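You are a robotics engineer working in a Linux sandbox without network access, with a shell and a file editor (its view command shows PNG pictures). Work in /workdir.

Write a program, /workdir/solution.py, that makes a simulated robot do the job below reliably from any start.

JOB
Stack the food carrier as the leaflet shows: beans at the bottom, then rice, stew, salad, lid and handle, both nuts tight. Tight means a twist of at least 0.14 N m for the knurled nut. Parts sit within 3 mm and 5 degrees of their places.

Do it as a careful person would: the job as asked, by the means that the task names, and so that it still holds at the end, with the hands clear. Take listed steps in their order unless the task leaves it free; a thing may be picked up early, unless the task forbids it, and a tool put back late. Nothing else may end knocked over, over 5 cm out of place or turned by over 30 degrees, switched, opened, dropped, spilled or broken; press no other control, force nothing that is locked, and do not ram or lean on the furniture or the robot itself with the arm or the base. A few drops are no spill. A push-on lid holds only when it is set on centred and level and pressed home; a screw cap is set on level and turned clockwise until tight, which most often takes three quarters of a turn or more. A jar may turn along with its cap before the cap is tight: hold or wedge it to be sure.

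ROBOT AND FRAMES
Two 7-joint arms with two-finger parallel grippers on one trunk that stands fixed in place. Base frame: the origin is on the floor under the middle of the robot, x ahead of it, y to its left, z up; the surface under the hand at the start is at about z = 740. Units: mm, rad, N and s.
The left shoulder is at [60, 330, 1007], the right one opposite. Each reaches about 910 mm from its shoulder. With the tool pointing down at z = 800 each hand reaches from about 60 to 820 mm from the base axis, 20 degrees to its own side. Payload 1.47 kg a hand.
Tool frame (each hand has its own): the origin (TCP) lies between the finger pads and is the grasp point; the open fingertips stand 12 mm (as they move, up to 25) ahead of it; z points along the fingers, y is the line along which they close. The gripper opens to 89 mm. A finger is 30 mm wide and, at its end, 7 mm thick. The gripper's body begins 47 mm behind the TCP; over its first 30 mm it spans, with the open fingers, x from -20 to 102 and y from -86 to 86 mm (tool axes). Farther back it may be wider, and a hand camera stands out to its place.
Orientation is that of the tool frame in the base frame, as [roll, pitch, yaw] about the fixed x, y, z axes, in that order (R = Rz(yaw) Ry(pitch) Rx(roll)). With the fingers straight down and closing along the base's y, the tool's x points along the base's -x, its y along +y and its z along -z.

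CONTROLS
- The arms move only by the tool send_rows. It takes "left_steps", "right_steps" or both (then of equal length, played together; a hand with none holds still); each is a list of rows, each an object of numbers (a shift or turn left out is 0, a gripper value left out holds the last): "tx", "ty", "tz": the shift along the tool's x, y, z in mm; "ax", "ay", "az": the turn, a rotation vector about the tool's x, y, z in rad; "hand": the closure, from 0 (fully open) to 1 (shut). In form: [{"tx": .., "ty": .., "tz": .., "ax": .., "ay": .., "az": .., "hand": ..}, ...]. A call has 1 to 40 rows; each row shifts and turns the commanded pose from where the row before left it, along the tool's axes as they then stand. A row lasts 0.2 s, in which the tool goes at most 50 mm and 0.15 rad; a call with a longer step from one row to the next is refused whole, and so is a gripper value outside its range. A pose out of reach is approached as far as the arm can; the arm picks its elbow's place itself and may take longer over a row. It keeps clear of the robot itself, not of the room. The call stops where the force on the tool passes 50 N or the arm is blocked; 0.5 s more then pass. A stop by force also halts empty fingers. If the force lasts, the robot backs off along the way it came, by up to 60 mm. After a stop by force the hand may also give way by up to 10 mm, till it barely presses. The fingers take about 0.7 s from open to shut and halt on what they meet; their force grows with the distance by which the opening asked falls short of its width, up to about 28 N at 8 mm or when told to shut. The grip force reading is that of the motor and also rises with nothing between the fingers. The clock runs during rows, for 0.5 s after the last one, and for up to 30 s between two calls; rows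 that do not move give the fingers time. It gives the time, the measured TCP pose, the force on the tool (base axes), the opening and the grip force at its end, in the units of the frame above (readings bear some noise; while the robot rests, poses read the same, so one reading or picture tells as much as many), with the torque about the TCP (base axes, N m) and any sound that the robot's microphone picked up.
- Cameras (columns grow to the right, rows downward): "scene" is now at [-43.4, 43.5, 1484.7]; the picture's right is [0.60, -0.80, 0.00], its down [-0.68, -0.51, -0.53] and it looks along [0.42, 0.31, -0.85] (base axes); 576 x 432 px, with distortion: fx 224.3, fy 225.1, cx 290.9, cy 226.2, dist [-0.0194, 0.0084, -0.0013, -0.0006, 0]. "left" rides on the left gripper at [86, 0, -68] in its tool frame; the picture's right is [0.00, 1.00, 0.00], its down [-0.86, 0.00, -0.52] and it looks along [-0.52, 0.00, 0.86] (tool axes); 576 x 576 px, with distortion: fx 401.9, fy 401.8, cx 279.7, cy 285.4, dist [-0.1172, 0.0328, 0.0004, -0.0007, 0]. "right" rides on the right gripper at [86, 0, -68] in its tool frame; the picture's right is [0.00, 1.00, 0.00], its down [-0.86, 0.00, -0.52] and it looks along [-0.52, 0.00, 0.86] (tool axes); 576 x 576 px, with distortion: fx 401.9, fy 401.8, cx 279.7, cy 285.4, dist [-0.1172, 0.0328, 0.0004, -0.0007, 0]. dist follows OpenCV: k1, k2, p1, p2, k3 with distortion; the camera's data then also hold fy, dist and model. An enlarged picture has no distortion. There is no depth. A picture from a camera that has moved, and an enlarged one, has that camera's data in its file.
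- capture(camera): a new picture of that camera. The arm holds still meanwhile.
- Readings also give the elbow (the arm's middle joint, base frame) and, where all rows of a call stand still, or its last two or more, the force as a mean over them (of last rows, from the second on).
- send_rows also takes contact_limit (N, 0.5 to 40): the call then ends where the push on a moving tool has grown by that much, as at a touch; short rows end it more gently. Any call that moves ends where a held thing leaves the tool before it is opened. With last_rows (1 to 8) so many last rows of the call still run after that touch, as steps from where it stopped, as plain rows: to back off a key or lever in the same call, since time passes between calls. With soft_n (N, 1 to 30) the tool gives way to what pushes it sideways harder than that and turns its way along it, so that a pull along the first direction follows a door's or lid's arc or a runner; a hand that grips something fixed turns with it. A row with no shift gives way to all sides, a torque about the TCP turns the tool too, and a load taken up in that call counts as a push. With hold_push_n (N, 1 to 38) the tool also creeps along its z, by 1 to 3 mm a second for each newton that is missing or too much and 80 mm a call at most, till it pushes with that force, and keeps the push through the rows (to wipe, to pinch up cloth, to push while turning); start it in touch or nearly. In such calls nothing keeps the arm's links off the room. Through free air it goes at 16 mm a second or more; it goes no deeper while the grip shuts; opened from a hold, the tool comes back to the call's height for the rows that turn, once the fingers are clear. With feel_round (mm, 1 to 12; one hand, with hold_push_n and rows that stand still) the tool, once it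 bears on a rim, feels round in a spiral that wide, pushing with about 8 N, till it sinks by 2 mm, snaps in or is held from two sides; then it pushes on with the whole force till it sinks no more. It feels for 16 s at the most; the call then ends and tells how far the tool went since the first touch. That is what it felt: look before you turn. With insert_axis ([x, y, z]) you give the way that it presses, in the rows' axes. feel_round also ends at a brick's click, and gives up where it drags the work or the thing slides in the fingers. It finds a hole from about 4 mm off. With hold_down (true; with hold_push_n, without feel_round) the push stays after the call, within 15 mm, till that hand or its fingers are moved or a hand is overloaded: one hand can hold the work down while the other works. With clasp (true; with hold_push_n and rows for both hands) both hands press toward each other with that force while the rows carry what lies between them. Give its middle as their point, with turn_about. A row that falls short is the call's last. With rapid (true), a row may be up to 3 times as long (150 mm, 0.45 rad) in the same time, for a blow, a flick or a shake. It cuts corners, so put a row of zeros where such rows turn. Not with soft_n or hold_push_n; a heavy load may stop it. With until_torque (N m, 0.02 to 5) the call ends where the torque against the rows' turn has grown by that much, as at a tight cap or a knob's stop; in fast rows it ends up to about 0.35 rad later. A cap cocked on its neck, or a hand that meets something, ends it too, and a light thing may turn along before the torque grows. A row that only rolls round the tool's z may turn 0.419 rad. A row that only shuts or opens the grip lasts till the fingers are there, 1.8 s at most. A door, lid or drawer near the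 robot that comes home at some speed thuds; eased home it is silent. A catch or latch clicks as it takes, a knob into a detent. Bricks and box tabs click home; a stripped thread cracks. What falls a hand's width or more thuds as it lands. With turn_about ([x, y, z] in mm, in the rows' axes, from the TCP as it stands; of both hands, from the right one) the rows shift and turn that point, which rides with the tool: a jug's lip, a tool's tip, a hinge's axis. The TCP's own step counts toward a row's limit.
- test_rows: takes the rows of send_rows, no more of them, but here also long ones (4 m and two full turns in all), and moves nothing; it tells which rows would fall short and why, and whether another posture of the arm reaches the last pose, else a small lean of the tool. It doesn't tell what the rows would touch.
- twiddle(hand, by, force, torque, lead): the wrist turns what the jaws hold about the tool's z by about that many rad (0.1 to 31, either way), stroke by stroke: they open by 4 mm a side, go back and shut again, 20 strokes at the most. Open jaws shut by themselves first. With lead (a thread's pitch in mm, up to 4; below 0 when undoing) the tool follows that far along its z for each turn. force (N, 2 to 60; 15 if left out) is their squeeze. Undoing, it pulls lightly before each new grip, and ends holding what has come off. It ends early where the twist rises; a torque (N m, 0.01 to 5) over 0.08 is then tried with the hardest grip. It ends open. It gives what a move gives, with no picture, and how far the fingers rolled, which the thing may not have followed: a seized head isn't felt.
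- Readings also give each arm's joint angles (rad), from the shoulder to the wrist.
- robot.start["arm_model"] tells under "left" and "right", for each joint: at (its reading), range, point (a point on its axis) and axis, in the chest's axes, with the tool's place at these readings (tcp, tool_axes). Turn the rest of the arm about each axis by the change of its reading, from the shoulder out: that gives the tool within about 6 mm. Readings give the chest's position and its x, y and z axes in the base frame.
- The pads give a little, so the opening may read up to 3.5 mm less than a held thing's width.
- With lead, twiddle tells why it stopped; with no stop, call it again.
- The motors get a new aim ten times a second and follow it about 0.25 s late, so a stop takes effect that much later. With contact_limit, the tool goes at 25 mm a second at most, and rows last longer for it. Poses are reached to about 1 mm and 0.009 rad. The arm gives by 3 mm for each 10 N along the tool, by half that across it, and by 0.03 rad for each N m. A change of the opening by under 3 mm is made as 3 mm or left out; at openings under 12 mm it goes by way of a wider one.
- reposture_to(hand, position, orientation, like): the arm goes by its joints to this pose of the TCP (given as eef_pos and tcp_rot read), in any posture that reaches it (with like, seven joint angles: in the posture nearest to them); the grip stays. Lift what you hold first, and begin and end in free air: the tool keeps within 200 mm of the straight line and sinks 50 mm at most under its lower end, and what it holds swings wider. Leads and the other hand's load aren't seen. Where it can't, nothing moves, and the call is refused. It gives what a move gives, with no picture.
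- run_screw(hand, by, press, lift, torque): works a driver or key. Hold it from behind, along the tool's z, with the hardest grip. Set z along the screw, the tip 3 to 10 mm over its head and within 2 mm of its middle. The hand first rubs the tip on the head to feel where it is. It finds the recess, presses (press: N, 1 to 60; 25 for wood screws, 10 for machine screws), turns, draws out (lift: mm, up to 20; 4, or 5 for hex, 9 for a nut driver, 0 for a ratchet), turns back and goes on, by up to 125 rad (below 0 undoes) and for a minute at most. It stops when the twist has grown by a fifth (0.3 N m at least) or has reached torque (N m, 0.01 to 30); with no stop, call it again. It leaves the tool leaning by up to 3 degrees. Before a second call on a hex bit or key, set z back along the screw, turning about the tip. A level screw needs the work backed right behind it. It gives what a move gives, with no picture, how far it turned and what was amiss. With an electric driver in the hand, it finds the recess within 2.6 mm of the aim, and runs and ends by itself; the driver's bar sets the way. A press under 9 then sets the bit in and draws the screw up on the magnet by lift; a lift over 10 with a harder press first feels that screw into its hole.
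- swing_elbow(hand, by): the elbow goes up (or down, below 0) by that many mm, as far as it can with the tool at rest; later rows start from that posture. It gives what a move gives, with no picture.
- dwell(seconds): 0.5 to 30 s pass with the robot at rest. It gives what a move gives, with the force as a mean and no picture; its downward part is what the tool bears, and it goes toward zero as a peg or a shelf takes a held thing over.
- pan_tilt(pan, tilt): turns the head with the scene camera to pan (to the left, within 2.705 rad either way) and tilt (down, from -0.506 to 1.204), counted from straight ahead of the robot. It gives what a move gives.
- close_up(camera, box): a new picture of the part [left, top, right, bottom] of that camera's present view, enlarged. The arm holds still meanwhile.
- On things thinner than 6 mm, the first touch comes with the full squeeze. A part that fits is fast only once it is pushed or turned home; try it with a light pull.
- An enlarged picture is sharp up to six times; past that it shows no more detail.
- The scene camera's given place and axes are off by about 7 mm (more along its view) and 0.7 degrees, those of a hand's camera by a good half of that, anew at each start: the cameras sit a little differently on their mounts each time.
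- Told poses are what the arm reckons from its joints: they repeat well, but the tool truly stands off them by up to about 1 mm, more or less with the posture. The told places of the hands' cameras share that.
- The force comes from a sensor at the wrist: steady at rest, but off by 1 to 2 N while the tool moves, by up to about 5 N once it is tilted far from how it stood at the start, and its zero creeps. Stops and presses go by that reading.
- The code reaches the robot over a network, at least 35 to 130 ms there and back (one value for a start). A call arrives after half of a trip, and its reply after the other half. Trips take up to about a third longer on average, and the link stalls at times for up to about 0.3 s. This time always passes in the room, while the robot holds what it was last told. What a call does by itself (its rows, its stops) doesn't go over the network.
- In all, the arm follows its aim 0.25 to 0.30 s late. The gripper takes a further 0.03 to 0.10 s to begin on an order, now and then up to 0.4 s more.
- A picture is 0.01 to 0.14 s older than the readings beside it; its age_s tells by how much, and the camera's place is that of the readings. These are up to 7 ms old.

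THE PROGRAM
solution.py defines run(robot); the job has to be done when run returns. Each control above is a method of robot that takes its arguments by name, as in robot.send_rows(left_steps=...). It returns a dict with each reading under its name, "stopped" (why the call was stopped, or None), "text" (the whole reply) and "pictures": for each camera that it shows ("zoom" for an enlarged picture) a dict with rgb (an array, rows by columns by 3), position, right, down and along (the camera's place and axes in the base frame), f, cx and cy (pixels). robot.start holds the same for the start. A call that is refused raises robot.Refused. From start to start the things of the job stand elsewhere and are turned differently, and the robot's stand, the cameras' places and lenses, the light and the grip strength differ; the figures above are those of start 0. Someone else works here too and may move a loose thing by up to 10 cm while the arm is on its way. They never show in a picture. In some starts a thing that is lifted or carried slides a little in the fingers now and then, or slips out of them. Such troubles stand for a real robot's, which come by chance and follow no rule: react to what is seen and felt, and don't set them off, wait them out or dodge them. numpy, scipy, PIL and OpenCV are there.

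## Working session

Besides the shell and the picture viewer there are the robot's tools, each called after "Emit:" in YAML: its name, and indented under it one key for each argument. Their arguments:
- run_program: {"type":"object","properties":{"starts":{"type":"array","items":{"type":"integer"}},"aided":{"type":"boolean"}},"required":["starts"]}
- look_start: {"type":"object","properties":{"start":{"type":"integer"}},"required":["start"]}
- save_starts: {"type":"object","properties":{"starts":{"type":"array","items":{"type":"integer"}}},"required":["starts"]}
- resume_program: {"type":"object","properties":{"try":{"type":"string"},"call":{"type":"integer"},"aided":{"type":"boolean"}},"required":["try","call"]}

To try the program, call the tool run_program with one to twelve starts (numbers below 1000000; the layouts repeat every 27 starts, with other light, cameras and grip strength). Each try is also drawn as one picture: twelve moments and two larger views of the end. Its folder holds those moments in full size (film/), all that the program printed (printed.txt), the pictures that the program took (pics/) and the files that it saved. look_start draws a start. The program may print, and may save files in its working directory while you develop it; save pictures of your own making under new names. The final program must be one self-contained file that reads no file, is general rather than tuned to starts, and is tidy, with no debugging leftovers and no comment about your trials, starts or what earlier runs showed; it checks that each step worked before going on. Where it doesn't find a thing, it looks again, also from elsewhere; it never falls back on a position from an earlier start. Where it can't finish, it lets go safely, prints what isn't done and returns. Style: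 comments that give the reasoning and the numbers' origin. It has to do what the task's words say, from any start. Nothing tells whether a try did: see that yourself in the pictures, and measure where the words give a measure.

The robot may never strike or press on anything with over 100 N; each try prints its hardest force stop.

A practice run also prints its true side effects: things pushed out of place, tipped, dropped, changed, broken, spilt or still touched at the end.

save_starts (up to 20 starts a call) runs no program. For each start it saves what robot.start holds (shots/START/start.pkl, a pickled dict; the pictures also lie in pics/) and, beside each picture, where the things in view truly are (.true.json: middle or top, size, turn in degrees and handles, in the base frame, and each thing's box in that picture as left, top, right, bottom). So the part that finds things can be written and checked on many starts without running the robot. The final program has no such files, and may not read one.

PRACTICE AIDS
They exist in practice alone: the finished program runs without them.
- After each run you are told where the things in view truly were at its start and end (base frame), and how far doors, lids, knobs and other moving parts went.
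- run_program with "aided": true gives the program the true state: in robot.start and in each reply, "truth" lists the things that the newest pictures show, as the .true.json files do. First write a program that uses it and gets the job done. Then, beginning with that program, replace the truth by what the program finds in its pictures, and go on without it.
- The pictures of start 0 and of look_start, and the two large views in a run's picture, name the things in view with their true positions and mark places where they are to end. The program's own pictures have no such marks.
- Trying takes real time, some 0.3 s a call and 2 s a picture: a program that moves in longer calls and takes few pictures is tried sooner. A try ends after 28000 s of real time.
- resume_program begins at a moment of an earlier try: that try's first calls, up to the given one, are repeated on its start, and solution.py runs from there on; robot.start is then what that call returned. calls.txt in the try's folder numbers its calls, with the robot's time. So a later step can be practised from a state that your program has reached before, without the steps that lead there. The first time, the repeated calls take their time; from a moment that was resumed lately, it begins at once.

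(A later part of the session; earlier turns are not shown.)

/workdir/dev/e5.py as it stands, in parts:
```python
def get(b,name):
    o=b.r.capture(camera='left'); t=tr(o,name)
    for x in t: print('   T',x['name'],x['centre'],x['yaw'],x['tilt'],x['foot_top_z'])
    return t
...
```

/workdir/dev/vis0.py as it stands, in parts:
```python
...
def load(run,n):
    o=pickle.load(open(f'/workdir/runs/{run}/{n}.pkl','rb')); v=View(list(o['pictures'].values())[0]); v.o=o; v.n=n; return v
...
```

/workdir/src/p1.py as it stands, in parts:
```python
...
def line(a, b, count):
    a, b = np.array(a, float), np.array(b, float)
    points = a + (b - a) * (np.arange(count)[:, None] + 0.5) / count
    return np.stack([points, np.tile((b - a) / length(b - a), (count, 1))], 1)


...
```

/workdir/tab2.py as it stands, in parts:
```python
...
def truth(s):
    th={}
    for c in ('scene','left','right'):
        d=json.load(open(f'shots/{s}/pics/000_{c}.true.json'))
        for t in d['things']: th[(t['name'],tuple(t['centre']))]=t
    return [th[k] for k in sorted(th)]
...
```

```bash
cd /workdir && cat dev/base.py dev/e5.py dev/t1.py tab2.py mont.py
```

```text
import numpy as np, cv2, pickle, time
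from scipy.spatial.transform import Rotation as Rot
def rv(v): return Rot.from_rotvec(v).as_matrix()
def lg(R): return Rot.from_matrix(R).as_rotvec()
def Rz(a): return rv([0,0,a])
DOWN=np.diag([-1.,1,-1])
CAM=np.array([86.,0,-68])
class Bot:
    def __init__(s,robot):
        s.r=robot; s.last=robot.start; s.n=0
    def call(s,name,**k):
        o=getattr(s.r,name)(**k)
        if 'left_eef_pos' in o: s.last=o
        return o
    def pose(s,h):
        return np.array(s.last[h+'_eef_pos']), Rot.from_euler('xyz',s.last[h+'_tcp_rot']).as_matrix()
    def rows(s,h,p1,R1,step=40,turn=.14,hand=None):
        p0,R0=s.pose(h); w=lg(R0.T@R1)
        n=max(1,int(np.ceil(max(np.linalg.norm(p1-p0)/step,np.linalg.norm(w)/turn))))
        out=[]
        for i in range(n):
            t=(R0@rv(w*i/n)).T@(p1-p0)/n
            r=dict(zip(('tx','ty','tz','ax','ay','az'),map(float,[*t,*(w/n)])))
            if hand is not None: r['hand']=hand
            out.append(r)
        return out
    def go(s,h,p,R=None,step=40,hand=None,**k):
        if R is None: R=s.pose(h)[1]
        p=np.array(p,float)
        o=s.call('send_rows',**{h+'_steps':s.rows(h,p,R,step,hand=hand)},**k)
        q,Q=s.pose(h)
        print('go',h,p.round(1),'err',(q-p).round(1),np.degrees(lg(Q@R.T)).round(2),'F',o[h+'_force'],o[h+'_moment'],o['stopped'],'t',o['clock'],list(o.get('pictures',{})))
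        return o
    def save(s,name,o):
        pickle.dump(o,open(name+'.pkl','wb'))
        for c,p in o['pictures'].items(): cv2.imwrite(f'{name}_{c}.png',p['rgb'][...,::-1])
def proj(pic,P):
    d=np.array(P,float)-pic['position']; z=d@pic['along']; x=d@pic['right']/z; y=d@pic['down']/z
    k=pic.get('dist',[0]*5); r2=x*x+y*y; g=1+k[0]*r2+k[1]*r2*r2
    return np.stack([pic['f']*(x*g+2*k[2]*x*y+k[3]*(r2+2*x*x))+pic['cx'],pic.get('fy',pic['f'])*(y*g+k[2]*(r2+2*y*y)+2*k[3]*x*y)+pic['cy']],-1)
def camtool(b,h,pic):
    p,R=b.pose(h); C=R.T@np.array([pic['right'],pic['down'],pic['along']]).T
    return (R.T@(pic['position']-p)).round(2), np.degrees(lg(C@np.array([[0,-.856,-.517],[1,0,0],[0,-.517,.856]]).T)).round(2)
def shot(b,name,h='left',at=None,size=96):
    if at is None: o=b.call('capture',camera=h)
    else:
        c=b.call('capture',camera=h)['pictures'][h]; u,v=proj(c,at)
        u=float(np.clip(u,size/2,576-size/2)); v=float(np.clip(v,size/2,576-size/2))
        o=b.call('close_up',camera=h,box=[u-size/2,v-size/2,u+size/2,v+size/2])
        o['full']=c
    o['reading']={k:v for k,v in b.last.items() if k not in('pictures','text')}
    b.save(name,o); pic=list(o['pictures'].values())[0]
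    print('shot',name,*camtool(b,h,pic))
    return o
class Bot2(Bot):
    def __init__(s,robot):
        Bot.__init__(s,robot); s.cmd={h:Bot.pose(s,h) for h in('left','right')}
    def meas(s,h='left'): return Bot.pose(s,h)
    def pose(s,h): return s.cmd[h]
    def go(s,h,p,R=None,step=40,hand=None,still=0,**k):
        if R is None: R=s.pose(h)[1]
        p=np.array(p,float)
        o=s.call('send_rows',**{h+'_steps':s.rows(h,p,R,step,hand=hand)+[{'tx':0}]*still},**k)
        q,Q=s.meas(h)
        s.cmd[h]=(p,R) if not o['stopped'] and np.linalg.norm(q-p)<5 else (q,Q)
        print('go',p.round(1),'err',(q-p).round(1),np.degrees(lg(Q@R.T)).round(1),'F',o[h+'_force'],o[h+'_moment'],'w',o[h+'_grip_width'],o[h+'_finger_force'],o['stopped'],'t',o['clock'])
        return o
    def grip(s,v,h='left'):
        o=s.call('send_rows',**{h+'_steps':[{'hand':v}]})
        print('grip',v,o[h+'_grip_width'],o[h+'_finger_force'],o[h+'_force'],o[h+'_moment'])
    def weigh(s,h='left'):
        o=s.call('dwell',seconds=1); print('weigh',o[h+'_eef_pos'],o[h+'_force'],o[h+'_moment'],o[h+'_grip_width'])
def tr(o,name): return [t for t in o['truth'] if name in t['name']]
def uv(a): return np.array([np.cos(a),np.sin(a),0])
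def showtruth(b,*names):
    o=b.r.capture(camera='left')
    for t in o['truth']:
        if any(n in t['name'] for n in names): print('   T',t['name'],t['centre'],t['yaw'],t['tilt'],t['foot_top_z'])
def get(b,name):
    o=b.r.capture(camera='left'); t=tr(o,name)
    for x in t: print('   T',x['name'],x['centre'],x['yaw'],x['tilt'],x['foot_top_z'])
    return t
def run(robot):
    if 'left_eef_pos' not in robot.start: robot.start.update(robot.dwell(seconds=.5))
    b=Bot2(robot); np.set_printoptions(suppress=True,precision=2); d=np.radians
    F=np.array([588,482,945.5]); fy=d(95)
    L=np.array([618,933,763.]); az=np.arctan2(603,558)
    b.go('left',[450,650,1030],Rz(az-np.pi)@DOWN,hand=.4)
    R=Rz(az-np.pi)@DOWN@rv([0,.65,0])
    b.go('left',L-R@[0,0,60]+[0,0,16],R,still=3); print(b.last['left_joint angles'])
    b.go('left',L+[0,0,16.5]-3*uv(az),R,step=10,contact_limit=3,still=2); print(b.last['left_joint angles']); shot(b,'lid2'); b.grip(1)
    b.go('left',L+[0,0,44]-20*uv(az),step=10); b.weigh(); shot(b,'lid3'); get(b,'lid')
    b.go('left',L+[0,0,240]-150*uv(az),step=15); get(b,'lid')
    R=Rz(d(6)-np.pi)@DOWN@rv([0,.65,0])
    b.go('left',F+[0,0,60],R,step=20); t=get(b,'lid')[0]; shot(b,'lid4')
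    G=F+[0,0,60]+np.array([590,482,0])-[*t['centre'][:2],0]
    b.go('left',G)
    b.go('left',G-[0,0,80],step=5,contact_limit=5); b.weigh(); shot(b,'lid5'); b.grip(.35); get(b,'lid'); b.go('left',G)
    H=np.array([459,466,788.]); R=Rz(d(72-180))@DOWN
    b.go('left',H+[0,0,240],R,hand=.6)
    b.go('left',H+[0,0,60]); shot(b,'han0')
    b.go('left',H+[0,0,2],contact_limit=4); shot(b,'han1'); b.grip(1); b.go('left',H+[0,0,40]); b.weigh(); shot(b,'han2')
    b.go('left',H+[0,0,240],step=20); R=Rz(d(95-180))@DOWN
    b.go('left',F+[0,0,80],R,step=20); shot(b,'han3'); G=F+[0,0,55]
    b.go('left',G); t=get(b,'handle')[0]; f=get(b,'frame')[0]; shot(b,'han4')
    G=G+np.array([*f['centre'][:2],0])-[*t['centre'][:2],0]; b.go('left',G)
    b.go('left',G-[0,0,30],step=2,contact_limit=6); b.weigh(); shot(b,'han5'); get(b,'handle'); b.grip(.6); get(b,'handle'); b.go('left',G+[0,0,50]); shot(b,'han6')
    for k,(N,sg) in enumerate((([562,344,756.],-1),([630,208,756.],1))):
        N=np.array(N); R=Rz(d(-180))@DOWN
        b.go('left',N+[0,0,290],R,hand=.55)
        b.go('left',N+[0,0,50]); shot(b,f'nut{k}0'); b.go('left',N+[0,0,12],contact_limit=3); b.grip(1); b.go('left',N+[0,0,290],step=20); shot(b,f'nut{k}1')
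        T=F+sg*73*uv(fy); R=Rz(fy+(0 if sg>0 else np.pi)-2*np.pi)@DOWN if 0 else Rz(d(-175))@DOWN
        b.go('left',T+[0,0,100],R); b.go('left',T+[0,0,45],R); shot(b,f'nut{k}2')
        t=max(get(b,'nut'),key=lambda x:x['centre'][2]); f=get(b,'frame')[0]
        T=np.array([*f['centre'][:2],945.5])+sg*73*uv(d(f['yaw']+180))
        G=b.pose('left')[0]+[*(T[:2]-t['centre'][:2]),-12]
        b.go('left',G); shot(b,f'nut{k}3')
        b.go('left',G-[0,0,15],step=1,contact_limit=4); b.weigh(); get(b,'nut'); shot(b,f'nut{k}4')
        for j in range(3):
            o=b.call('twiddle',hand='left',by=20,force=20,torque=.2,lead=1.0); print(o['text'][:500].split('clock')[0],{k:v for k,v in o.items() if not k.startswith(('right','chest','text','truth','head'))}); get(b,'nut')
            if o['stopped']: break
        b.cmd['left']=b.meas(); shot(b,f'nut{k}5')
        b.go('left',T+[0,0,100])
import sys,pickle,time; sys.path.insert(0,'/workdir')
exec(open('/workdir/src/p1.py').read()+open('/workdir/src/p2.py').read())
from tab2 import truth
np.set_printoptions(suppress=True,precision=1,linewidth=170)
NM={'black bean pan':'beans','white rice pan':'rice','red stew pan':'stew','green salad pan':'salad','carrier frame':'frame','carrier lid':'lid','carrying handle':'handle','knurled nut':'nut'}
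def work(s):
    st=pickle.load(open(f'/workdir/shots/{s}/start.pkl','rb')); V=[]
    for h in('left','right'):
        V.append(View(st['pictures'][h],Mount(),Pose(st[h+'_eef_pos'],Rotation.from_euler('xyz',st[h+'_tcp_rot']).as_matrix()),88.8))
    T=[t for t in truth(s) if t['name'] in NM]; o=f'{s}:'
    for v in V:
        F=Finder([v],np.array([60,330,1007.])); t0=time.time(); f=F.find(v,set(NM.values())); got=set()
        for n,r in f:
            c=[t for t in T if NM[t['name']]==n and apart(t['centre'],r.pose.p)<20]
            if not c: o+=f' FALSE[{n} {r.pose.p} q{r.quality:.2f}]'; continue
            got.add(id(c[0])); dy=np.degrees(wrap(r.pose.yaw-np.radians(c[0]['yaw']),np.pi)) if n not in('lid','nut') else 0
            o+=f' {n[:2]}{r.quality*100:.0f}'+(f'(YAW{dy:.0f})' if abs(dy)>2.5 else '')
        for t in T:
            if id(t) in got: continue
            n=NM[t['name']]; p=standing(t['centre'],np.radians(t['yaw'])); e=Edges(v,OUTLINES[n],p)
            if e.count/e.total>.7:
                r=fit([v],OUTLINES[n],p,flat_spread(5,.02,4)); o+=f' MISS[{n} seen{e.count/e.total:.2f} q{r.quality:.2f} {F.is_what_it_seems(v,n,r.pose)}]'
        o+=f' |{time.time()-t0:.1f}s'
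    return o
if __name__=='__main__':
    from multiprocessing import Pool
    cv2.setNumThreads(1)
    with Pool(2) as p:
        for o in p.imap(work,range(27)): print(o)
import json,glob,pickle,numpy as np
def truth(s):
    th={}
    for c in ('scene','left','right'):
        d=json.load(open(f'shots/{s}/pics/000_{c}.true.json'))
        for t in d['things']: th[(t['name'],tuple(t['centre']))]=t
    return [th[k] for k in sorted(th)]
if __name__=='__main__':
  for s in range(27):
    o=[]
    for t in truth(s):
        n=t['name'].split(); n={'black':'B','green':'G','red':'R','white':'W','knurled':'n','food':'LF','carrying':'H'}.get(n[0],n[-1][0].upper())
        c=t['centre']; d=np.hypot(c[0]-60,c[1]-330)
        if s>=17 or n in('LF',): o.append(f"{n}({c[0]:.0f},{c[1]:.0f},{t['yaw']:.0f})")
    print(s,' '.join(o))
  import collections
  D=collections.defaultdict(list)
  for s in range(27):
    for t in truth(s): D[t['name']].append((np.hypot(t['centre'][0]-60,t['centre'][1]-330),*t['centre'][:2],t['foot_top_z'][0]))
  for k,v in D.items(): print(k,len(v),np.min(v,0).round(),np.max(v,0).round())
import sys,cv2,numpy as np
def mont(files,out,cols,scale=1.0):
    ims=[cv2.imread(f) for f in files]
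    h=max(i.shape[0] for i in ims); w=max(i.shape[1] for i in ims)
    rows=(len(ims)+cols-1)//cols
    M=np.zeros((rows*h,cols*w,3),np.uint8)
    for k,i in enumerate(ims):
        M[k//cols*h:k//cols*h+i.shape[0],k%cols*w:k%cols*w+i.shape[1]]=i
    if scale!=1: M=cv2.resize(M,None,fx=scale,fy=scale,interpolation=cv2.INTER_AREA)
    cv2.imwrite(out,M)
if __name__=='__main__':
    mont(sys.argv[4:],sys.argv[1],int(sys.argv[2]),float(sys.argv[3]))
```

```bash
cd /workdir && ls start0/pics && python3 mont.py pics/m.png 3 1.0 start0/pics/000_scene.png start0/pics/000_left.png start0/pics/000_right.png && cat shots/0/pics/000_scene.true.json | head -120; nproc; free -m
```

```text
000_left.json
000_left.png
000_right.json
000_right.png
000_scene.json
000_scene.png
{"time_s": 0.0, "things": [{"name": "carrier frame", "centre": [669.0, 446.0, 843.0], "size": [170.0, 120.0, 206.0], "yaw": -78.0, "tilt": 0, "foot_top_z": [740.0, 945.0], "box": [294, 115, 333, 169]}, {"name": "black bean pan", "centre": [467.0, 199.0, 763.0], "size": [170.0, 116.0, 46.0], "yaw": 95.0, "tilt": 0, "foot_top_z": [740.0, 786.0], "box": [316, 196, 357, 226]}, {"name": "white rice pan", "centre": [668.0, 672.0, 763.0], "size": [170.0, 116.0, 46.0], "yaw": -77.0, "tilt": 0, "foot_top_z": [740.0, 786.0], "box": [257, 126, 284, 148]}, {"name": "red stew pan", "centre": [485.0, 685.0, 763.0], "size": [170.0, 116.0, 46.0], "yaw": -89.0, "tilt": 0, "foot_top_z": [740.0, 786.0]}, {"name": "green salad pan", "centre": [657.0, 195.0, 763.0], "size": [170.0, 116.0, 46.0], "yaw": -102.0, "tilt": 0, "foot_top_z": [740.0, 786.0], "box": [343, 169, 377, 195]}, {"name": "carrying handle", "centre": [520.0, 471.0, 764.0], "size": [172.0, 26.0, 48.0], "yaw": 98.0, "tilt": 0, "foot_top_z": [740.0, 788.0], "box": [273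, 166, 306, 185]}, {"name": "knurled nut", "centre": [566.0, 64.0, 748.0], "size": [25.0, 25.0, 16.0], "yaw": -106.0, "tilt": 0, "foot_top_z": [740.0, 756.0], "box": [373, 210, 381, 217]}, {"name": "knurled nut", "centre": [640.0, 27.0, 748.0], "size": [25.0, 25.0, 16.0], "yaw": -41.0, "tilt": 0, "foot_top_z": [740.0, 756.0], "box": [390, 203, 397, 209]}, {"name": "food carrier leaflet", "centre": [858.0, 430.0, 873.0], "size": [420.0, 193.0, 265.0], "yaw": -90.0, "tilt": 0, "foot_top_z": [740.0, 1005.0], "box": [292, 65, 400, 169]}]}2
               total        used        free      shared  buff/cache   available
Mem:            3984         304        3634          13         262        3680
Swap:              0           0           0
```

View /workdir/pics/m.png

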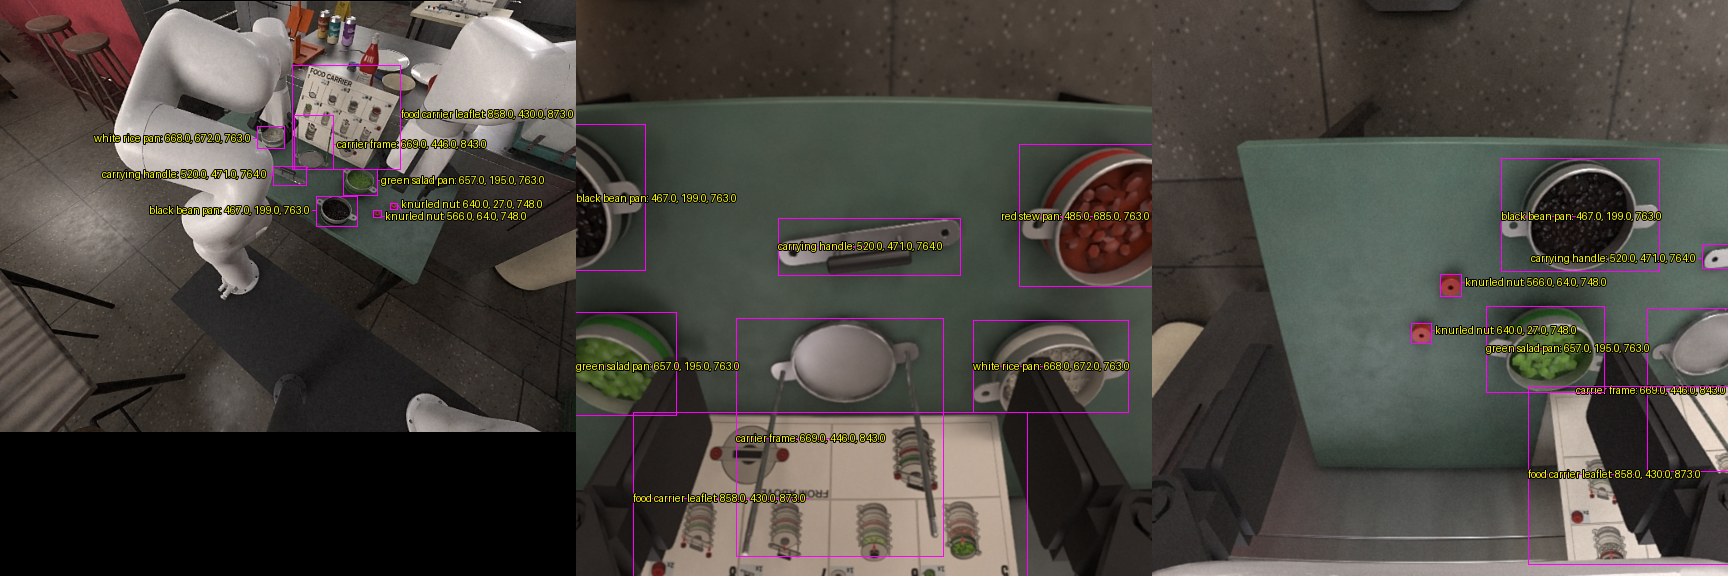

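```bash
cd /workdir && cat > dev/plot.py <<'E'
import sys; sys.path.insert(0,'/workdir')
import numpy as np, cv2
from tab2 import truth
ims=[]
for s in range(27):
    im=np.full((300,380,3),255,np.uint8); k=.27
    P=lambda p:(int(380-(p[1]+250)*k),int(300-(p[0])*k))
    cv2.circle(im,P((60,330)),int(700*k),(200,200,200),1); cv2.circle(im,P((60,330)),3,(0,0,0),-1)
    for t in truth(s):
        c=np.array(t['centre'][:2]); a=np.radians(t['yaw']); u=np.array([np.cos(a),np.sin(a)]); v=np.array([-u[1],u[0]]); n=t['name']
        col={'black':(0,0,0),'white':(160,160,160),'red':(0,0,200),'green':(0,160,0)}.get(n.split()[0],(200,0,0))
        if 'pan' in n or 'frame' in n:
            cv2.circle(im,P(c),int(58*k),col,1); cv2.line(im,P(c-85*u),P(c+85*u),col,1)
        elif 'lid' in n: cv2.circle(im,P(c),int(58*k),(200,0,200),2)
        elif 'nut' in n: cv2.circle(im,P(c),3,(0,0,255),-1)
        else:
            w,d=t['size'][0]/2,t['size'][1]/2
            cv2.polylines(im,[np.array([P(c+i*w*u+j*d*v) for i,j in((1,1),(1,-1),(-1,-1),(-1,1))])],True,(0,120,200),1)
    cv2.putText(im,str(s),(3,20),0,.7,(0,0,0),2); cv2.rectangle(im,(0,0),(379,299),(0,0,0),1)
    ims.append(im)
ims+= [ims[0]*0]*3
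cv2.imwrite('pics/m.png',np.vstack([np.hstack(ims[i:i+5]) for i in range(0,30,5)]))
E
python3 dev/plot.py; cat dev/kin0.py; python3 -c "
import pickle
s=pickle.load(open('shots/0/start.pkl','rb')); print(s.keys()); print(s['arm_model']['left']); print(s['text'][:1500])"
```

```text
import sys; sys.path.insert(0,'/workdir'); sys.path.insert(0,'/workdir/dev')
from base import *
from tab2 import truth
np.set_printoptions(suppress=True,precision=2,linewidth=160)
def fk(m,q):
    R=np.eye(3); t=np.zeros(3); P=[];A=[]
    for i in range(7):
        a=np.array(m['axis'][i]); a/=np.linalg.norm(a); p=np.array(m['point'][i])
        P.append(R@p+t); A.append(R@a)
        Ri=rv(a*(q[i]-m['at'][i])); t=R@(p-Ri@p)+t; R=R@Ri
    return R@np.array(m['tcp'])+t, R@np.array(m['tool_axes']).T, np.array(P),np.array(A)
for k in range(27):
    T=truth(k); d=lambda t:np.hypot(t['centre'][0]-60,t['centre'][1]-330)
    f=[t for t in T if 'frame' in t['name']][0]; a=np.radians(f['yaw'])
    rods=[np.hypot(f['centre'][0]+sg*73*np.cos(a)-60,f['centre'][1]+sg*73*np.sin(a)-330) for sg in(1,-1)]
    print(k,'lid',[round(d(t)) for t in T if 'lid' in t['name']],'nuts',[round(d(t)) for t in T if 'nut' in t['name']],'rod',round(max(rods)),end=' | ' if k%3<2 else '\n')

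for k in range(6):
    o=pickle.load(open(f'shots/{k}/start.pkl','rb'))
    for h in ('left','right'):
        pic=o['pictures'][h]; Rt=Rot.from_euler('xyz',o[h+'_tcp_rot']).as_matrix()
        print(Rt.T@(pic['position']-o[h+'_eef_pos']), (Rt.T@np.array([pic['right'],pic['down'],pic['along']]).T).round(4).ravel().tolist(),pic['f'],pic['cx'],pic['cy'],pic['dist'])
dict_keys(['stopped', 'text', 'clock', 'left_eef_pos', 'left_tcp_rot', 'left_force', 'left_moment', 'left_grip_width', 'left_finger_force', 'left_joint angles', 'left_elbow', 'right_eef_pos', 'right_tcp_rot', 'right_force', 'right_moment', 'right_grip_width', 'right_finger_force', 'right_joint angles', 'right_elbow', 'chest position', 'chest axes', 'head pan, tilt', 'pictures', 'arm_model'])
{'at': [-1.33081, -0.392, 0.86813, 2.13628, 0.30857, 1.27985, 2.5494], 'range': [[-3.05433, 3.05433], [-2.02458, 2.05949], [-3.05433, 3.05433], [-0.05236, 3.15905], [-3.05433, 3.05433], [-1.65806, 3.10669], [-3.05433, 3.05433]], 'point': [[60.0, 330.0, 0.0], [60.0, 330.0, 0.0], [33.4, 221.3, 270.8], [79.8, 242.2, 283.7], [382.6, 417.9, 256.2], [382.6, 417.9, 256.2], [445.6, 460.4, 159.2]], 'axis': [[0.0, 0.0, -1.0], [-0.9713, 0.2377, 0.0], [0.0908, 0.371, -0.9242], [-0.4601, 0.8387, 0.2915], [-0.7944, -0.5355, 0.2868], [-0.5588, 0.8293, 0.0006], [0.0003, -0.0005, 1.0]], 'slides': [False, False, False, False, False, False, False], 'tcp': [445.5, 460.5, 9.4], 'tool_axes': [[-1.0, -0.0007, 0.0003], [-0.0007, 1.0, 0.0005], [-0.0003, 0.0005, -1.0]]}
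clock: 0.0
left_eef_pos: [445.6, 460.4, 1016.3]
left_tcp_rot: [-3.141, 0.0, -3.142]
left_force: [0.0, 0.0, 0.0]
left_moment: [0.0, 0.0, 0.0]
left_grip_width: 88.8
left_finger_force: 0.0
left_joint angles: [-1.33, -0.393, 0.867, 2.136, 0.309, 1.279, 2.55]
left_elbow: [80.0, 242.0, 1290.9]
right_eef_pos: [389.0, 44.4, 1100.2]
right_tcp_rot: [-3.141, 0.0, 3.142]
right_force: [0.0, 0.0, 0.0]
right_moment: [0.0, 0.0, 0.0]
right_grip_width: 88.8
right_finger_force: 0.1
right_joint angles: [0.782, 0.077, 0.072, 1.567, -0.005, 1.497, -2.288]
right_elbow: [111.1, -275.0, 1294.9]
chest position: [0.1, 0.1, 1007.1]
chest axes: [[1.0, 0.0, 0.0], [0.0, 1.0, 0.0], [0.0, 0.0, 1.0]]
head pan, tilt: [0.637, 1.016]
```

View /workdir/pics/m.png

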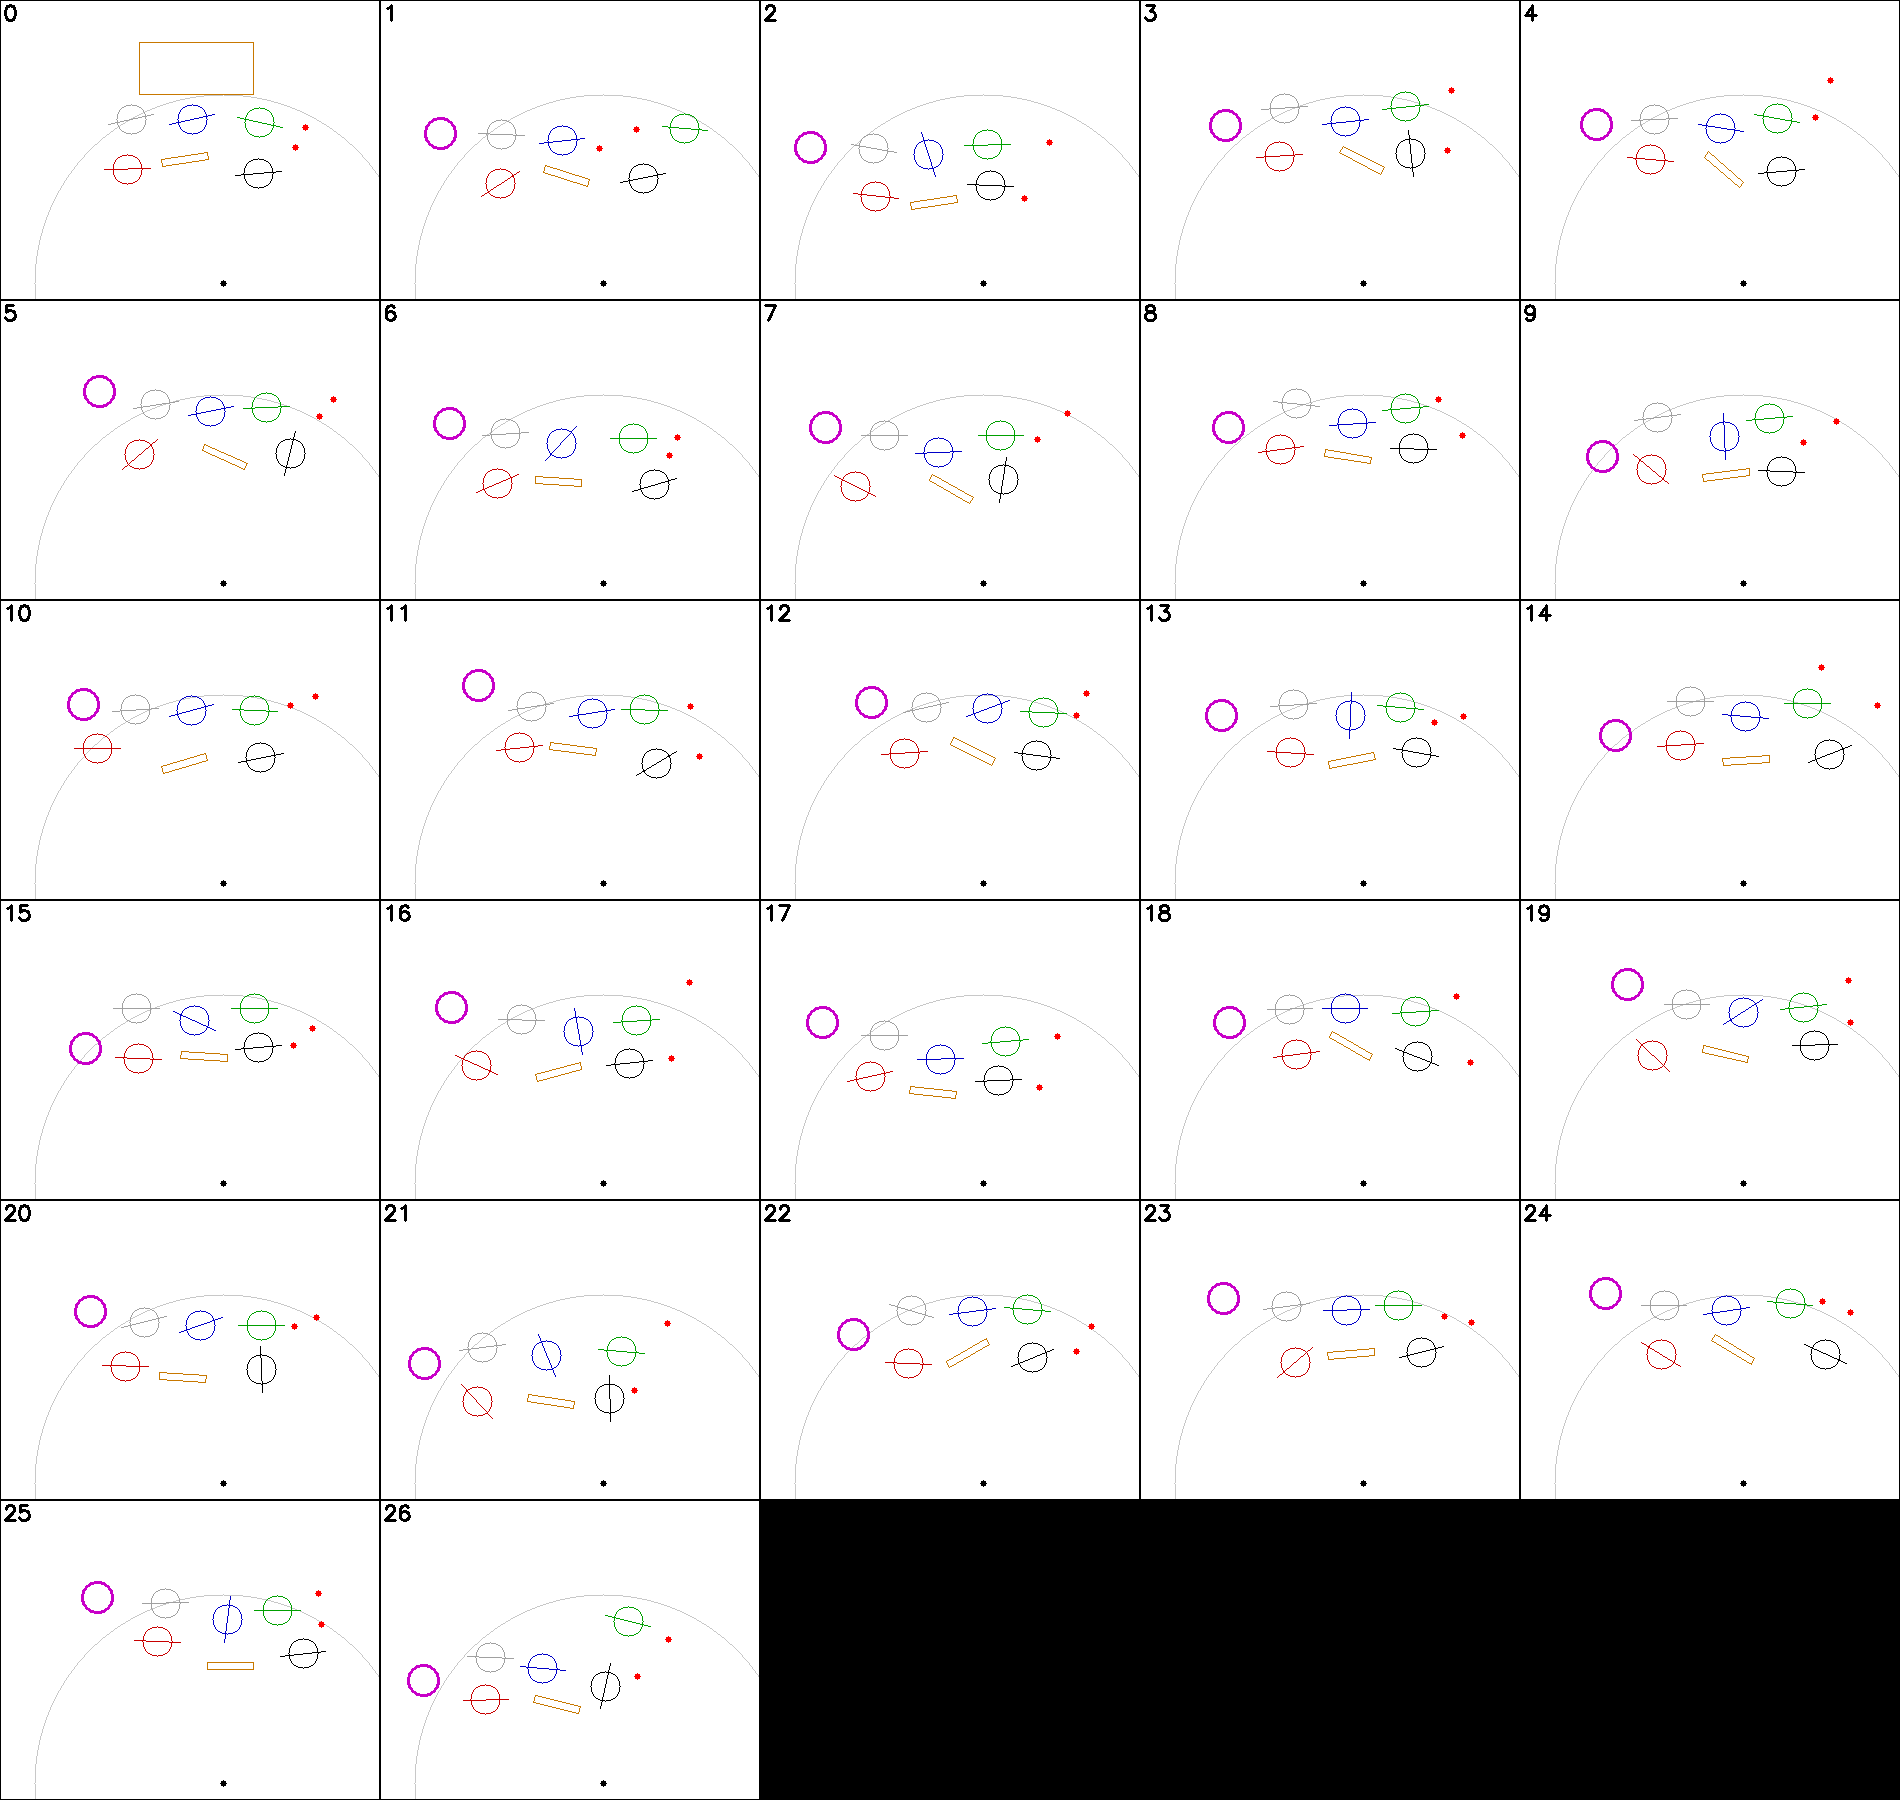

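```bash
cd /workdir && cut -c1-330 runs/008_start1/printed.txt | grep -v '^shot' | head -110; python3 - <<'E'
import pickle,numpy as np
for s in range(27):
    o=pickle.load(open(f'shots/{s}/start.pkl','rb')); p=o['left_eef_pos']; az=np.arctan2(p[1]-330,p[0]-60)
    print(s,np.round(p),round(np.pi-az,2),o['left_joint angles'][6],o['right_joint angles'][6],end=' | ' if s%2==0 else '\n')
E
```

```text
go [ 450.  650. 1030.] err [ 0.9  0.4 -0.5] [-0.2  0.1 -0.5] F [-0.1, -0.2, 0.1] [0.02, 0.0, 0.0] w 52.8 0.0 None t 172.2
go [593.3 906.3 826.8] err [ 1.4 -0.1 -1.2] [-0.   0.3 -0.4] F [-0.1, 0.1, 0.2] [-0.04, -0.01, -0.03] w 52.8 0.1 None t 175.2
[-0.838, 0.929, 0.017, 1.349, -0.044, 0.218, 0.024]
go [616.  930.8 779.5] err [ 1.3 -0.2 -0.8] [-0.   0.3 -0.4] F [-0.1, 0.4, 0.2] [-0.07, -0.02, -0.04] w 52.8 0.2 None t 178.5
[-0.834, 1.166, 0.017, 1.051, -0.038, 0.281, 0.019]
grip 1 41.5 27.4 [0.0, 0.2, 0.1] [-0.03, -0.03, -0.02]
go [604.4 918.3 807. ] err [ 1.  -0.  -1.2] [-0.1  0.4 -0.3] F [0.1, 0.1, -0.7] [-0.03, 0.0, -0.01] w 41.5 27.5 None t 181.9
weigh [605.6, 918.5, 806.0] [0.3, 0.2, -0.6] [-0.04, 0.03, 0.0] 41.5
   T carrier lid [607.0, 920.0, 779.0] 154.0 0 [767.0, 790.0]
go [ 516.1  822.9 1003. ] err [ 0.5  0.2 -1.3] [ 0.1  0.3 -0.2] F [0.3, 0.0, 0.0] [-0.01, 0.01, 0.01] w 2.4 3.3 stopped in row 16 (left hand): the held thing left the tool; the commanded pose is now the measured one t 187.6
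   T carrier lid [528.0, 834.0, 751.0] 144.0 0 [740.0, 763.0]
go [ 588.   482.  1005.5] err [-1.1 -1.2  0.2] [ 0.1 -0.  -0.2] F [0.2, 0.1, 0.1] [-0.02, 0.02, -0.02] w 0.0 22.3 None t 192.0
   T carrier lid [528.0, 834.0, 751.0] 144.0 0 [740.0, 763.0]
go [ 650.   130.  1005.5] err [-1.8 -0.4  0.2] [-0.  -0.1 -0.1] F [0.0, -0.3, 0.2] [0.01, 0.0, 0.01] w 0.0 23.4 None t 194.8
go [650.  130.  925.5] err [-0.6 -0.3  0. ] [-0.   0.1 -0.1] F [0.0, 0.0, -0.1] [-0.01, -0.02, -0.01] w 0.0 22.6 None t 198.6
weigh [649.4, 129.7, 925.8] [0.2, -0.1, 0.1] [0.01, 0.01, 0.0] 0.0
grip 0.35 58.0 0.1 [0.2, 0.1, 0.0] [-0.02, 0.01, -0.01]
   T carrier lid [528.0, 834.0, 751.0] 144.0 0 [740.0, 763.0]
go [ 650.   130.  1005.5] err [-1.3 -0.1  0.8] [-0.  -0.1 -0.1] F [0.3, -0.3, 0.2] [0.02, 0.04, 0.01] w 58.0 0.0 None t 203.0
go [ 459.  466. 1028.] err [-0.3  0.6  0.1] [-0.3 -0.2 -0.2] F [0.1, 0.2, 0.2] [-0.02, 0.01, -0.01] w 35.2 0.1 None t 205.7
go [459. 466. 848.] err [-0.1 -0.7  0.1] [-0.1 -0.1 -0.3] F [0.5, 0.0, 0.0] [0.0, 0.06, -0.01] w 35.2 0.0 None t 207.5
go [459. 466. 790.] err [ 0.1 -0.3  0.2] [-0.1 -0.1 -0.3] F [0.4, 0.1, 0.0] [-0.01, 0.05, -0.01] w 35.2 0.2 None t 210.6
grip 1 15.6 28.0 [0.1, 0.0, 1.2] [-0.15, 0.14, -0.03]
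go [459. 466. 828.] err [-0.3 -0.3 -0.6] [-0.1 -0.1 -0.3] F [0.4, 0.3, -1.7] [-0.04, 0.05, -0.01] w 15.6 28.3 None t 212.9
weigh [458.6, 465.6, 827.8] [0.0, -0.1, -1.8] [0.0, -0.01, 0.0] 15.6
go [ 459.  466. 1028.] err [-0.8  0.2 -0.1] [-0.2 -0.  -0.3] F [0.3, -0.1, -2.0] [0.0, 0.03, -0.01] w 15.6 27.5 None t 217.3
go [ 588.   482.  1025.5] err [ 0.4 -0.1 -0.4] [-0.1 -0.  -0. ] F [0.4, -0.1, -2.1] [0.01, 0.04, -0.01] w 15.6 28.0 None t 219.4
go [ 588.   482.  1000.5] err [0.4 0.  0.2] [ 0.  -0.1 -0.1] F [0.3, -0.2, -1.7] [0.03, 0.02, -0.01] w 15.6 27.7 None t 220.3
   T carrying handle [588.0, 482.0, 974.0] -85.0 0 [950.0, 998.0]
   T carrier frame [588.0, 482.0, 843.0] -85.0 0 [740.0, 945.0]
go [ 588.   482.  1000.5] err [-0.3 -0.3  0. ] [-0.1 -0.1 -0.1] F [0.3, 0.0, -1.9] [-0.01, 0.04, -0.01] w 15.6 28.5 None t 221.5
go [588.  482.  970.5] err [ 0.5 -0.9 11.5] [-0.2 -0.1 -0.1] F [0.4, -1.5, -2.4] [-0.06, -0.01, 0.0] w 15.6 28.0 stopped in row 12 (left hand): the force on the tool changed by as much as was asked; the commanded pose now lies on the row's line, as far along as the tool got t 224.6
weigh [588.4, 481.1, 982.3] [0.8, -2.7, -2.9] [-0.04, -0.04, 0.03] 15.6
   T carrying handle [588.0, 482.0, 951.0] -85.0 3 [922.0, 981.0]
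grip 0.6 36.0 0.0 [0.2, 0.0, 0.1] [0.0, 0.01, -0.01]
   T carrying handle [588.0, 483.0, 935.0] -85.0 0 [911.0, 959.0]
go [ 588.   482.  1050.5] err [-0.5  1.   1.2] [ 0.1 -0.1  0.1] F [0.2, -0.3, 0.1] [0.04, 0.03, -0.01] w 36.0 0.0 None t 228.9
go [ 562.  344. 1046.] err [-0.7  0.3  0.6] [ 0.1  0.1 -0.1] F [0.1, -0.1, 0.0] [0.0, 0.01, 0.0] w 40.0 0.0 None t 232.1
go [562. 344. 806.] err [-1.2  0.3  0.6] [ 0.1  0.1 -0. ] F [0.0, 0.3, -0.1] [-0.04, -0.01, 0.0] w 40.0 0.0 None t 234.1
go [562. 344. 768.] err [-0.9  1.2  0.8] [0.1 0.1 0.1] F [0.2, 0.1, 0.0] [-0.02, 0.01, -0.01] w 40.0 0.1 None t 236.4
grip 1 24.8 27.7 [0.1, -0.1, -0.1] [0.02, 0.01, 0.0]
go [ 562.  344. 1046.] err [-0.6  0.7  1.8] [0.1 0.1 0.1] F [0.3, 0.0, -0.4] [0.01, 0.03, 0.0] w 24.8 27.9 None t 240.8
go [ 594.4  409.3 1045.5] err [-0.3  0.6  2.2] [ 0.1  0.1 -0.1] F [0.2, -0.4, 0.2] [0.06, 0.01, 0.0] w 24.8 27.6 None t 242.0
go [594.4 409.3 990.5] err [-0.8  0.1  1.1] [ 0.2  0.2 -0.1] F [0.0, 0.1, -0.2] [-0.02, 0.0, 0.01] w 24.8 27.3 None t 243.1
   T knurled nut [595.0, 409.0, 971.0] 26.0 0 [963.0, 979.0]
   T knurled nut [630.0, 208.0, 748.0] 104.0 0 [740.0, 756.0]
   T carrier frame [588.0, 482.0, 843.0] -85.0 0 [740.0, 945.0]
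go [593.7 409.6 978.5] err [-0.2  0.4  1.9] [ 0.1  0.1 -0. ] F [0.2, -0.5, -0.2] [0.06, 0.02, 0.0] w 24.8 28.4 None t 244.3
go [593.7 409.6 963.5] err [0.1 1.  9.2] [ 0.2  0.1 -0. ] F [-1.4, 0.8, 0.0] [-0.1, -0.16, -0.02] w 24.4 28.2 stopped in row 12 (left hand): the force on the tool changed by as much as was asked; the commanded pose now lies on the row's line, as far along as the tool got t 247.4
weigh [593.7, 410.3, 972.5] [0.2, -0.1, -0.1] [0.02, 0.04, 0.0] 24.4
   T knurled nut [595.0, 410.0, 952.0] 25.0 0 [944.0, 960.0]
   T knurled nut [630.0, 208.0, 748.0] 104.0 0 [740.0, 756.0]
 {'stopped': None, 'clock': 311.7, 'left_eef_pos': [592.4, 410.4, 969.3], 'left_tcp_rot': [3.135, 0.005, 3.042], 'left_force': [-0.1, -0.1, -0.2], 'left_mean force': [-0.02, -0.13, -0.19], 'left_moment': [0.01, -0.04, 0.01], 'left_grip_width': 37.6, 'left_finger_force': 0.1, 'left_joint angles': [-1.141, 0.485, 1.204, 1.738, -0.
   T knurled nut [593.0, 409.0, 945.0] 9.0 0 [937.0, 953.0]
   T knurled nut [630.0, 208.0, 748.0] 104.0 0 [740.0, 756.0]
 {'stopped': None, 'clock': 372.4, 'left_eef_pos': [591.6, 409.8, 966.5], 'left_tcp_rot': [3.133, 0.004, 3.035], 'left_force': [0.1, -0.3, -0.1], 'left_mean force': [0.04, -0.23, -0.22], 'left_moment': [0.05, -0.01, 0.0], 'left_grip_width': 37.6, 'left_finger_force': 0.1, 'left_joint angles': [-1.14, 0.485, 1.199, 1.745, -0.485,
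   T knurled nut [592.0, 409.0, 943.0] -170.0 0 [935.0, 951.0]
   T knurled nut [630.0, 208.0, 748.0] 104.0 0 [740.0, 756.0]
 {'stopped': 'the twist at the wrist rose to the torque asked for', 'clock': 407.9, 'left_eef_pos': [591.9, 409.5, 965.2], 'left_tcp_rot': [3.14, 0.007, -2.21], 'left_force': [0.1, 0.0, 0.1], 'left_mean force': [-0.08, -0.03, -0.05], 'left_moment': [0.01, 0.0, 0.0], 'left_grip_width': 37.6, 'left_finger_force': 0.1, 'left_joint 
   T knurled nut [591.0, 409.0, 942.0] -172.0 0 [934.0, 950.0]
   T knurled nut [630.0, 208.0, 748.0] 104.0 0 [740.0, 756.0]
go [ 594.4  409.3 1045.5] err [-0.7  0.3  0.4] [-0. -0. -0.] F [0.2, -0.1, 0.0] [0.01, 0.01, 0.01] w 37.6 0.1 None t 409.4
go [ 630.  208. 1046.] err [-0.8  0.   0.7] [ 0.1 -0.2  0. ] F [0.1, 0.1, -0.1] [-0.02, -0.01, 0.01] w 40.4 0.1 None t 413.3
go [630. 208. 806.] err [-0.7  0.  -0.1] [ 0.1 -0.2 -0.2] F [-0.1, -0.2, -0.1] [0.04, -0.03, 0.0] w 40.4 0.0 None t 415.2
go [630. 208. 768.] err [-0.3 -0.1  0.2] [ 0.1 -0.2 -0.2] F [0.0, 0.0, -0.2] [0.0, -0.02, 0.01] w 40.4 0.1 None t 417.5
grip 1 24.0 28.2 [-0.1, 0.0, 0.0] [0.02, -0.04, 0.01]
go [ 630.  208. 1046.] err [-0.9 -0.2  0.3] [ 0.1 -0.1 -0.2] F [0.2, -0.1, -0.4] [0.02, 0.02, 0.0] w 24.0 28.4 None t 422.2
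go [ 581.6  554.7 1045.5] err [-0.1 -0.3  0.4] [-0.2 -0.  -0.2] F [0.2, -0.2, -0.1] [0.03, 0.01, 0.01] w 24.0 28.1 None t 424.8
go [581.6 554.7 990.5] err [-0.5  0.3  0.9] [-0.1 -0.1 -0.1] F [0.1, -0.1, -0.1] [0.01, 0.01, 0.0] w 24.0 28.5 None t 425.9
   T knurled nut [591.0, 409.0, 942.0] -172.0 0 [934.0, 950.0]
   T knurled nut [582.0, 554.0, 973.0] 110.0 0 [965.0, 981.0]
   T carrier frame [590.0, 481.0, 843.0] -89.0 0 [740.0, 945.0]
go [588.4 554.7 978.5] err [-0.4  0.2 -0.1] [-0.1 -0.  -0.2] F [-0.1, 0.0, -0.7] [0.0, -0.02, 0.01] w 24.0 27.6 None t 427.2
go [588.4 554.7 963.5] err [ 0.1 -0.4  6.5] [-0.1 -0.  -0.1] F [0.0, -0.5, 0.2] [0.02, 0.04, 0.02] w 24.0 27.9 stopped in row 13 (left hand): the force on the tool changed by as much as was asked; the commanded pose now lies on the row's line, as far along as the tool got t 430.6
weigh [588.6, 554.5, 970.1] [-0.1, -0.5, 0.1] [0.01, 0.02, 0.01] 24.0
   T knurled nut [591.0, 409.0, 942.0] -172.0 0 [934.0, 950.0]
   T knurled nut [589.0, 554.0, 952.0] 110.0 0 [944.0, 960.0]
 {'stopped': None, 'clock': 494.4, 'left_eef_pos': [587.4, 553.3, 966.8], 'left_tcp_rot': [3.129, -0.005, -2.747], 'left_force': [-0.1, 0.0, -0.1], 'left_mean force': [-0.03, -0.1, -0.12], 'left_moment': [0.0, -0.03, 0.01], 'left_grip_width': 36.4, 'left_finger_force': 0.1, 'left_joint angles': [-0.709, 0.375, 0.379, 1.581, -0.1
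   T knurled nut [592.0, 409.0, 942.0] -172.0 0 [934.0, 950.0]
   T knurled nut [588.0, 553.0, 945.0] 133.0 0 [937.0, 953.0]
 {'stopped': None, 'clock': 554.1, 'left_eef_pos': [587.7, 553.9, 964.6], 'left_tcp_rot': [3.14, -0.003, -2.398], 'left_force': [-0.1, -0.1, 0.0], 'left_mean force': [0.01, -0.13, -0.03], 'left_moment': [0.02, -0.04, 0.0], 'left_grip_width': 37.6, 'left_finger_force': 0.1, 'left_joint angles': [-0.581, 0.361, 0.216, 1.588, -0.08
   T knurled nut [592.0, 409.0, 942.0] -172.0 0 [934.0, 950.0]
   T knurled nut [587.0, 553.0, 943.0] -31.0 0 [935.0, 951.0]
 {'stopped': 'the twist at the wrist rose to the torque asked for', 'clock': 597.8, 'left_eef_pos': [587.9, 553.2, 963.8], 'left_tcp_rot': [-3.14, 0.014, 0.419], 'left_force': [0.0, -0.2, 0.0], 'left_mean force': [-0.07, -0.14, 0.0], 'left_moment': [0.03, -0.03, 0.0], 'left_grip_width': 37.6, 'left_finger_force': 0.0, 'left_join
   T knurled nut [591.0, 409.0, 942.0] -173.0 0 [934.0, 950.0]
   T knurled nut [589.0, 553.0, 942.0] -51.0 0 [934.0, 950.0]
go [ 588.7  554.  1045.5] err [-0.3  0.3 -0.2] [0. 0. 0.] F [0.0, -0.2, -0.4] [0.03, -0.03, 0.01] w 37.6 0.1 None t 599.3
0 [ 446.  460. 1016.] 2.82 2.55 -2.288 | 1 [ 186.  710. 1027.] 1.89 1.892 -2.313
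2 [ 388.  457. 1102.] 2.77 2.634 -2.248 | 3 [476. 444. 994.] 2.87 2.82 -2.407
4 [ 382.  415. 1101.] 2.88 2.562 -2.269 | 5 [ 382.  384. 1104.] 2.97 2.573 -2.412
6 [ 418.  475. 1087.] 2.76 2.594 -2.377 | 7 [ 412.  490. 1079.] 2.71 2.541 -2.429
8 [433. 473. 998.] 2.78 2.632 -2.318 | 9 [ 322.  495. 1064.] 2.58 2.503 -2.258
10 [ 423.  491. 1048.] 2.72 2.522 -2.409 | 11 [ 405.  395. 1035.] 2.96 2.813 -2.409
12 [ 407.  347. 1074.] 3.09 -2.449 -2.419 | 13 [ 404.  497. 1075.] 2.69 2.606 -2.461
14 [ 407.  426. 1095.] 2.87 2.587 -2.539 | 15 [ 369.  524. 1080.] 2.58 2.379 -2.321
16 [ 186.  710. 1075.] 1.89 1.906 -2.248 | 17 [ 416.  487. 1074.] 2.73 2.466 -2.3
18 [ 396.  484. 1061.] 2.71 2.632 -2.435 | 19 [ 413.  490. 1040.] 2.72 2.56 -2.398
20 [ 415.  488. 1030.] 2.72 2.611 -2.271 | 21 [ 355.  544. 1104.] 2.51 2.506 -2.267
22 [ 388.  474. 1083.] 2.73 2.641 -2.37 | 23 [ 434.  472. 1007.] 2.78 2.552 -2.306
24 [ 417.  407. 1103.] 2.93 2.686 -2.377 | 25 [ 233.  692. 1081.] 2.02 1.887 -2.409
26 [ 354.  534. 1101.] 2.54 2.484 -2.353 | 
```

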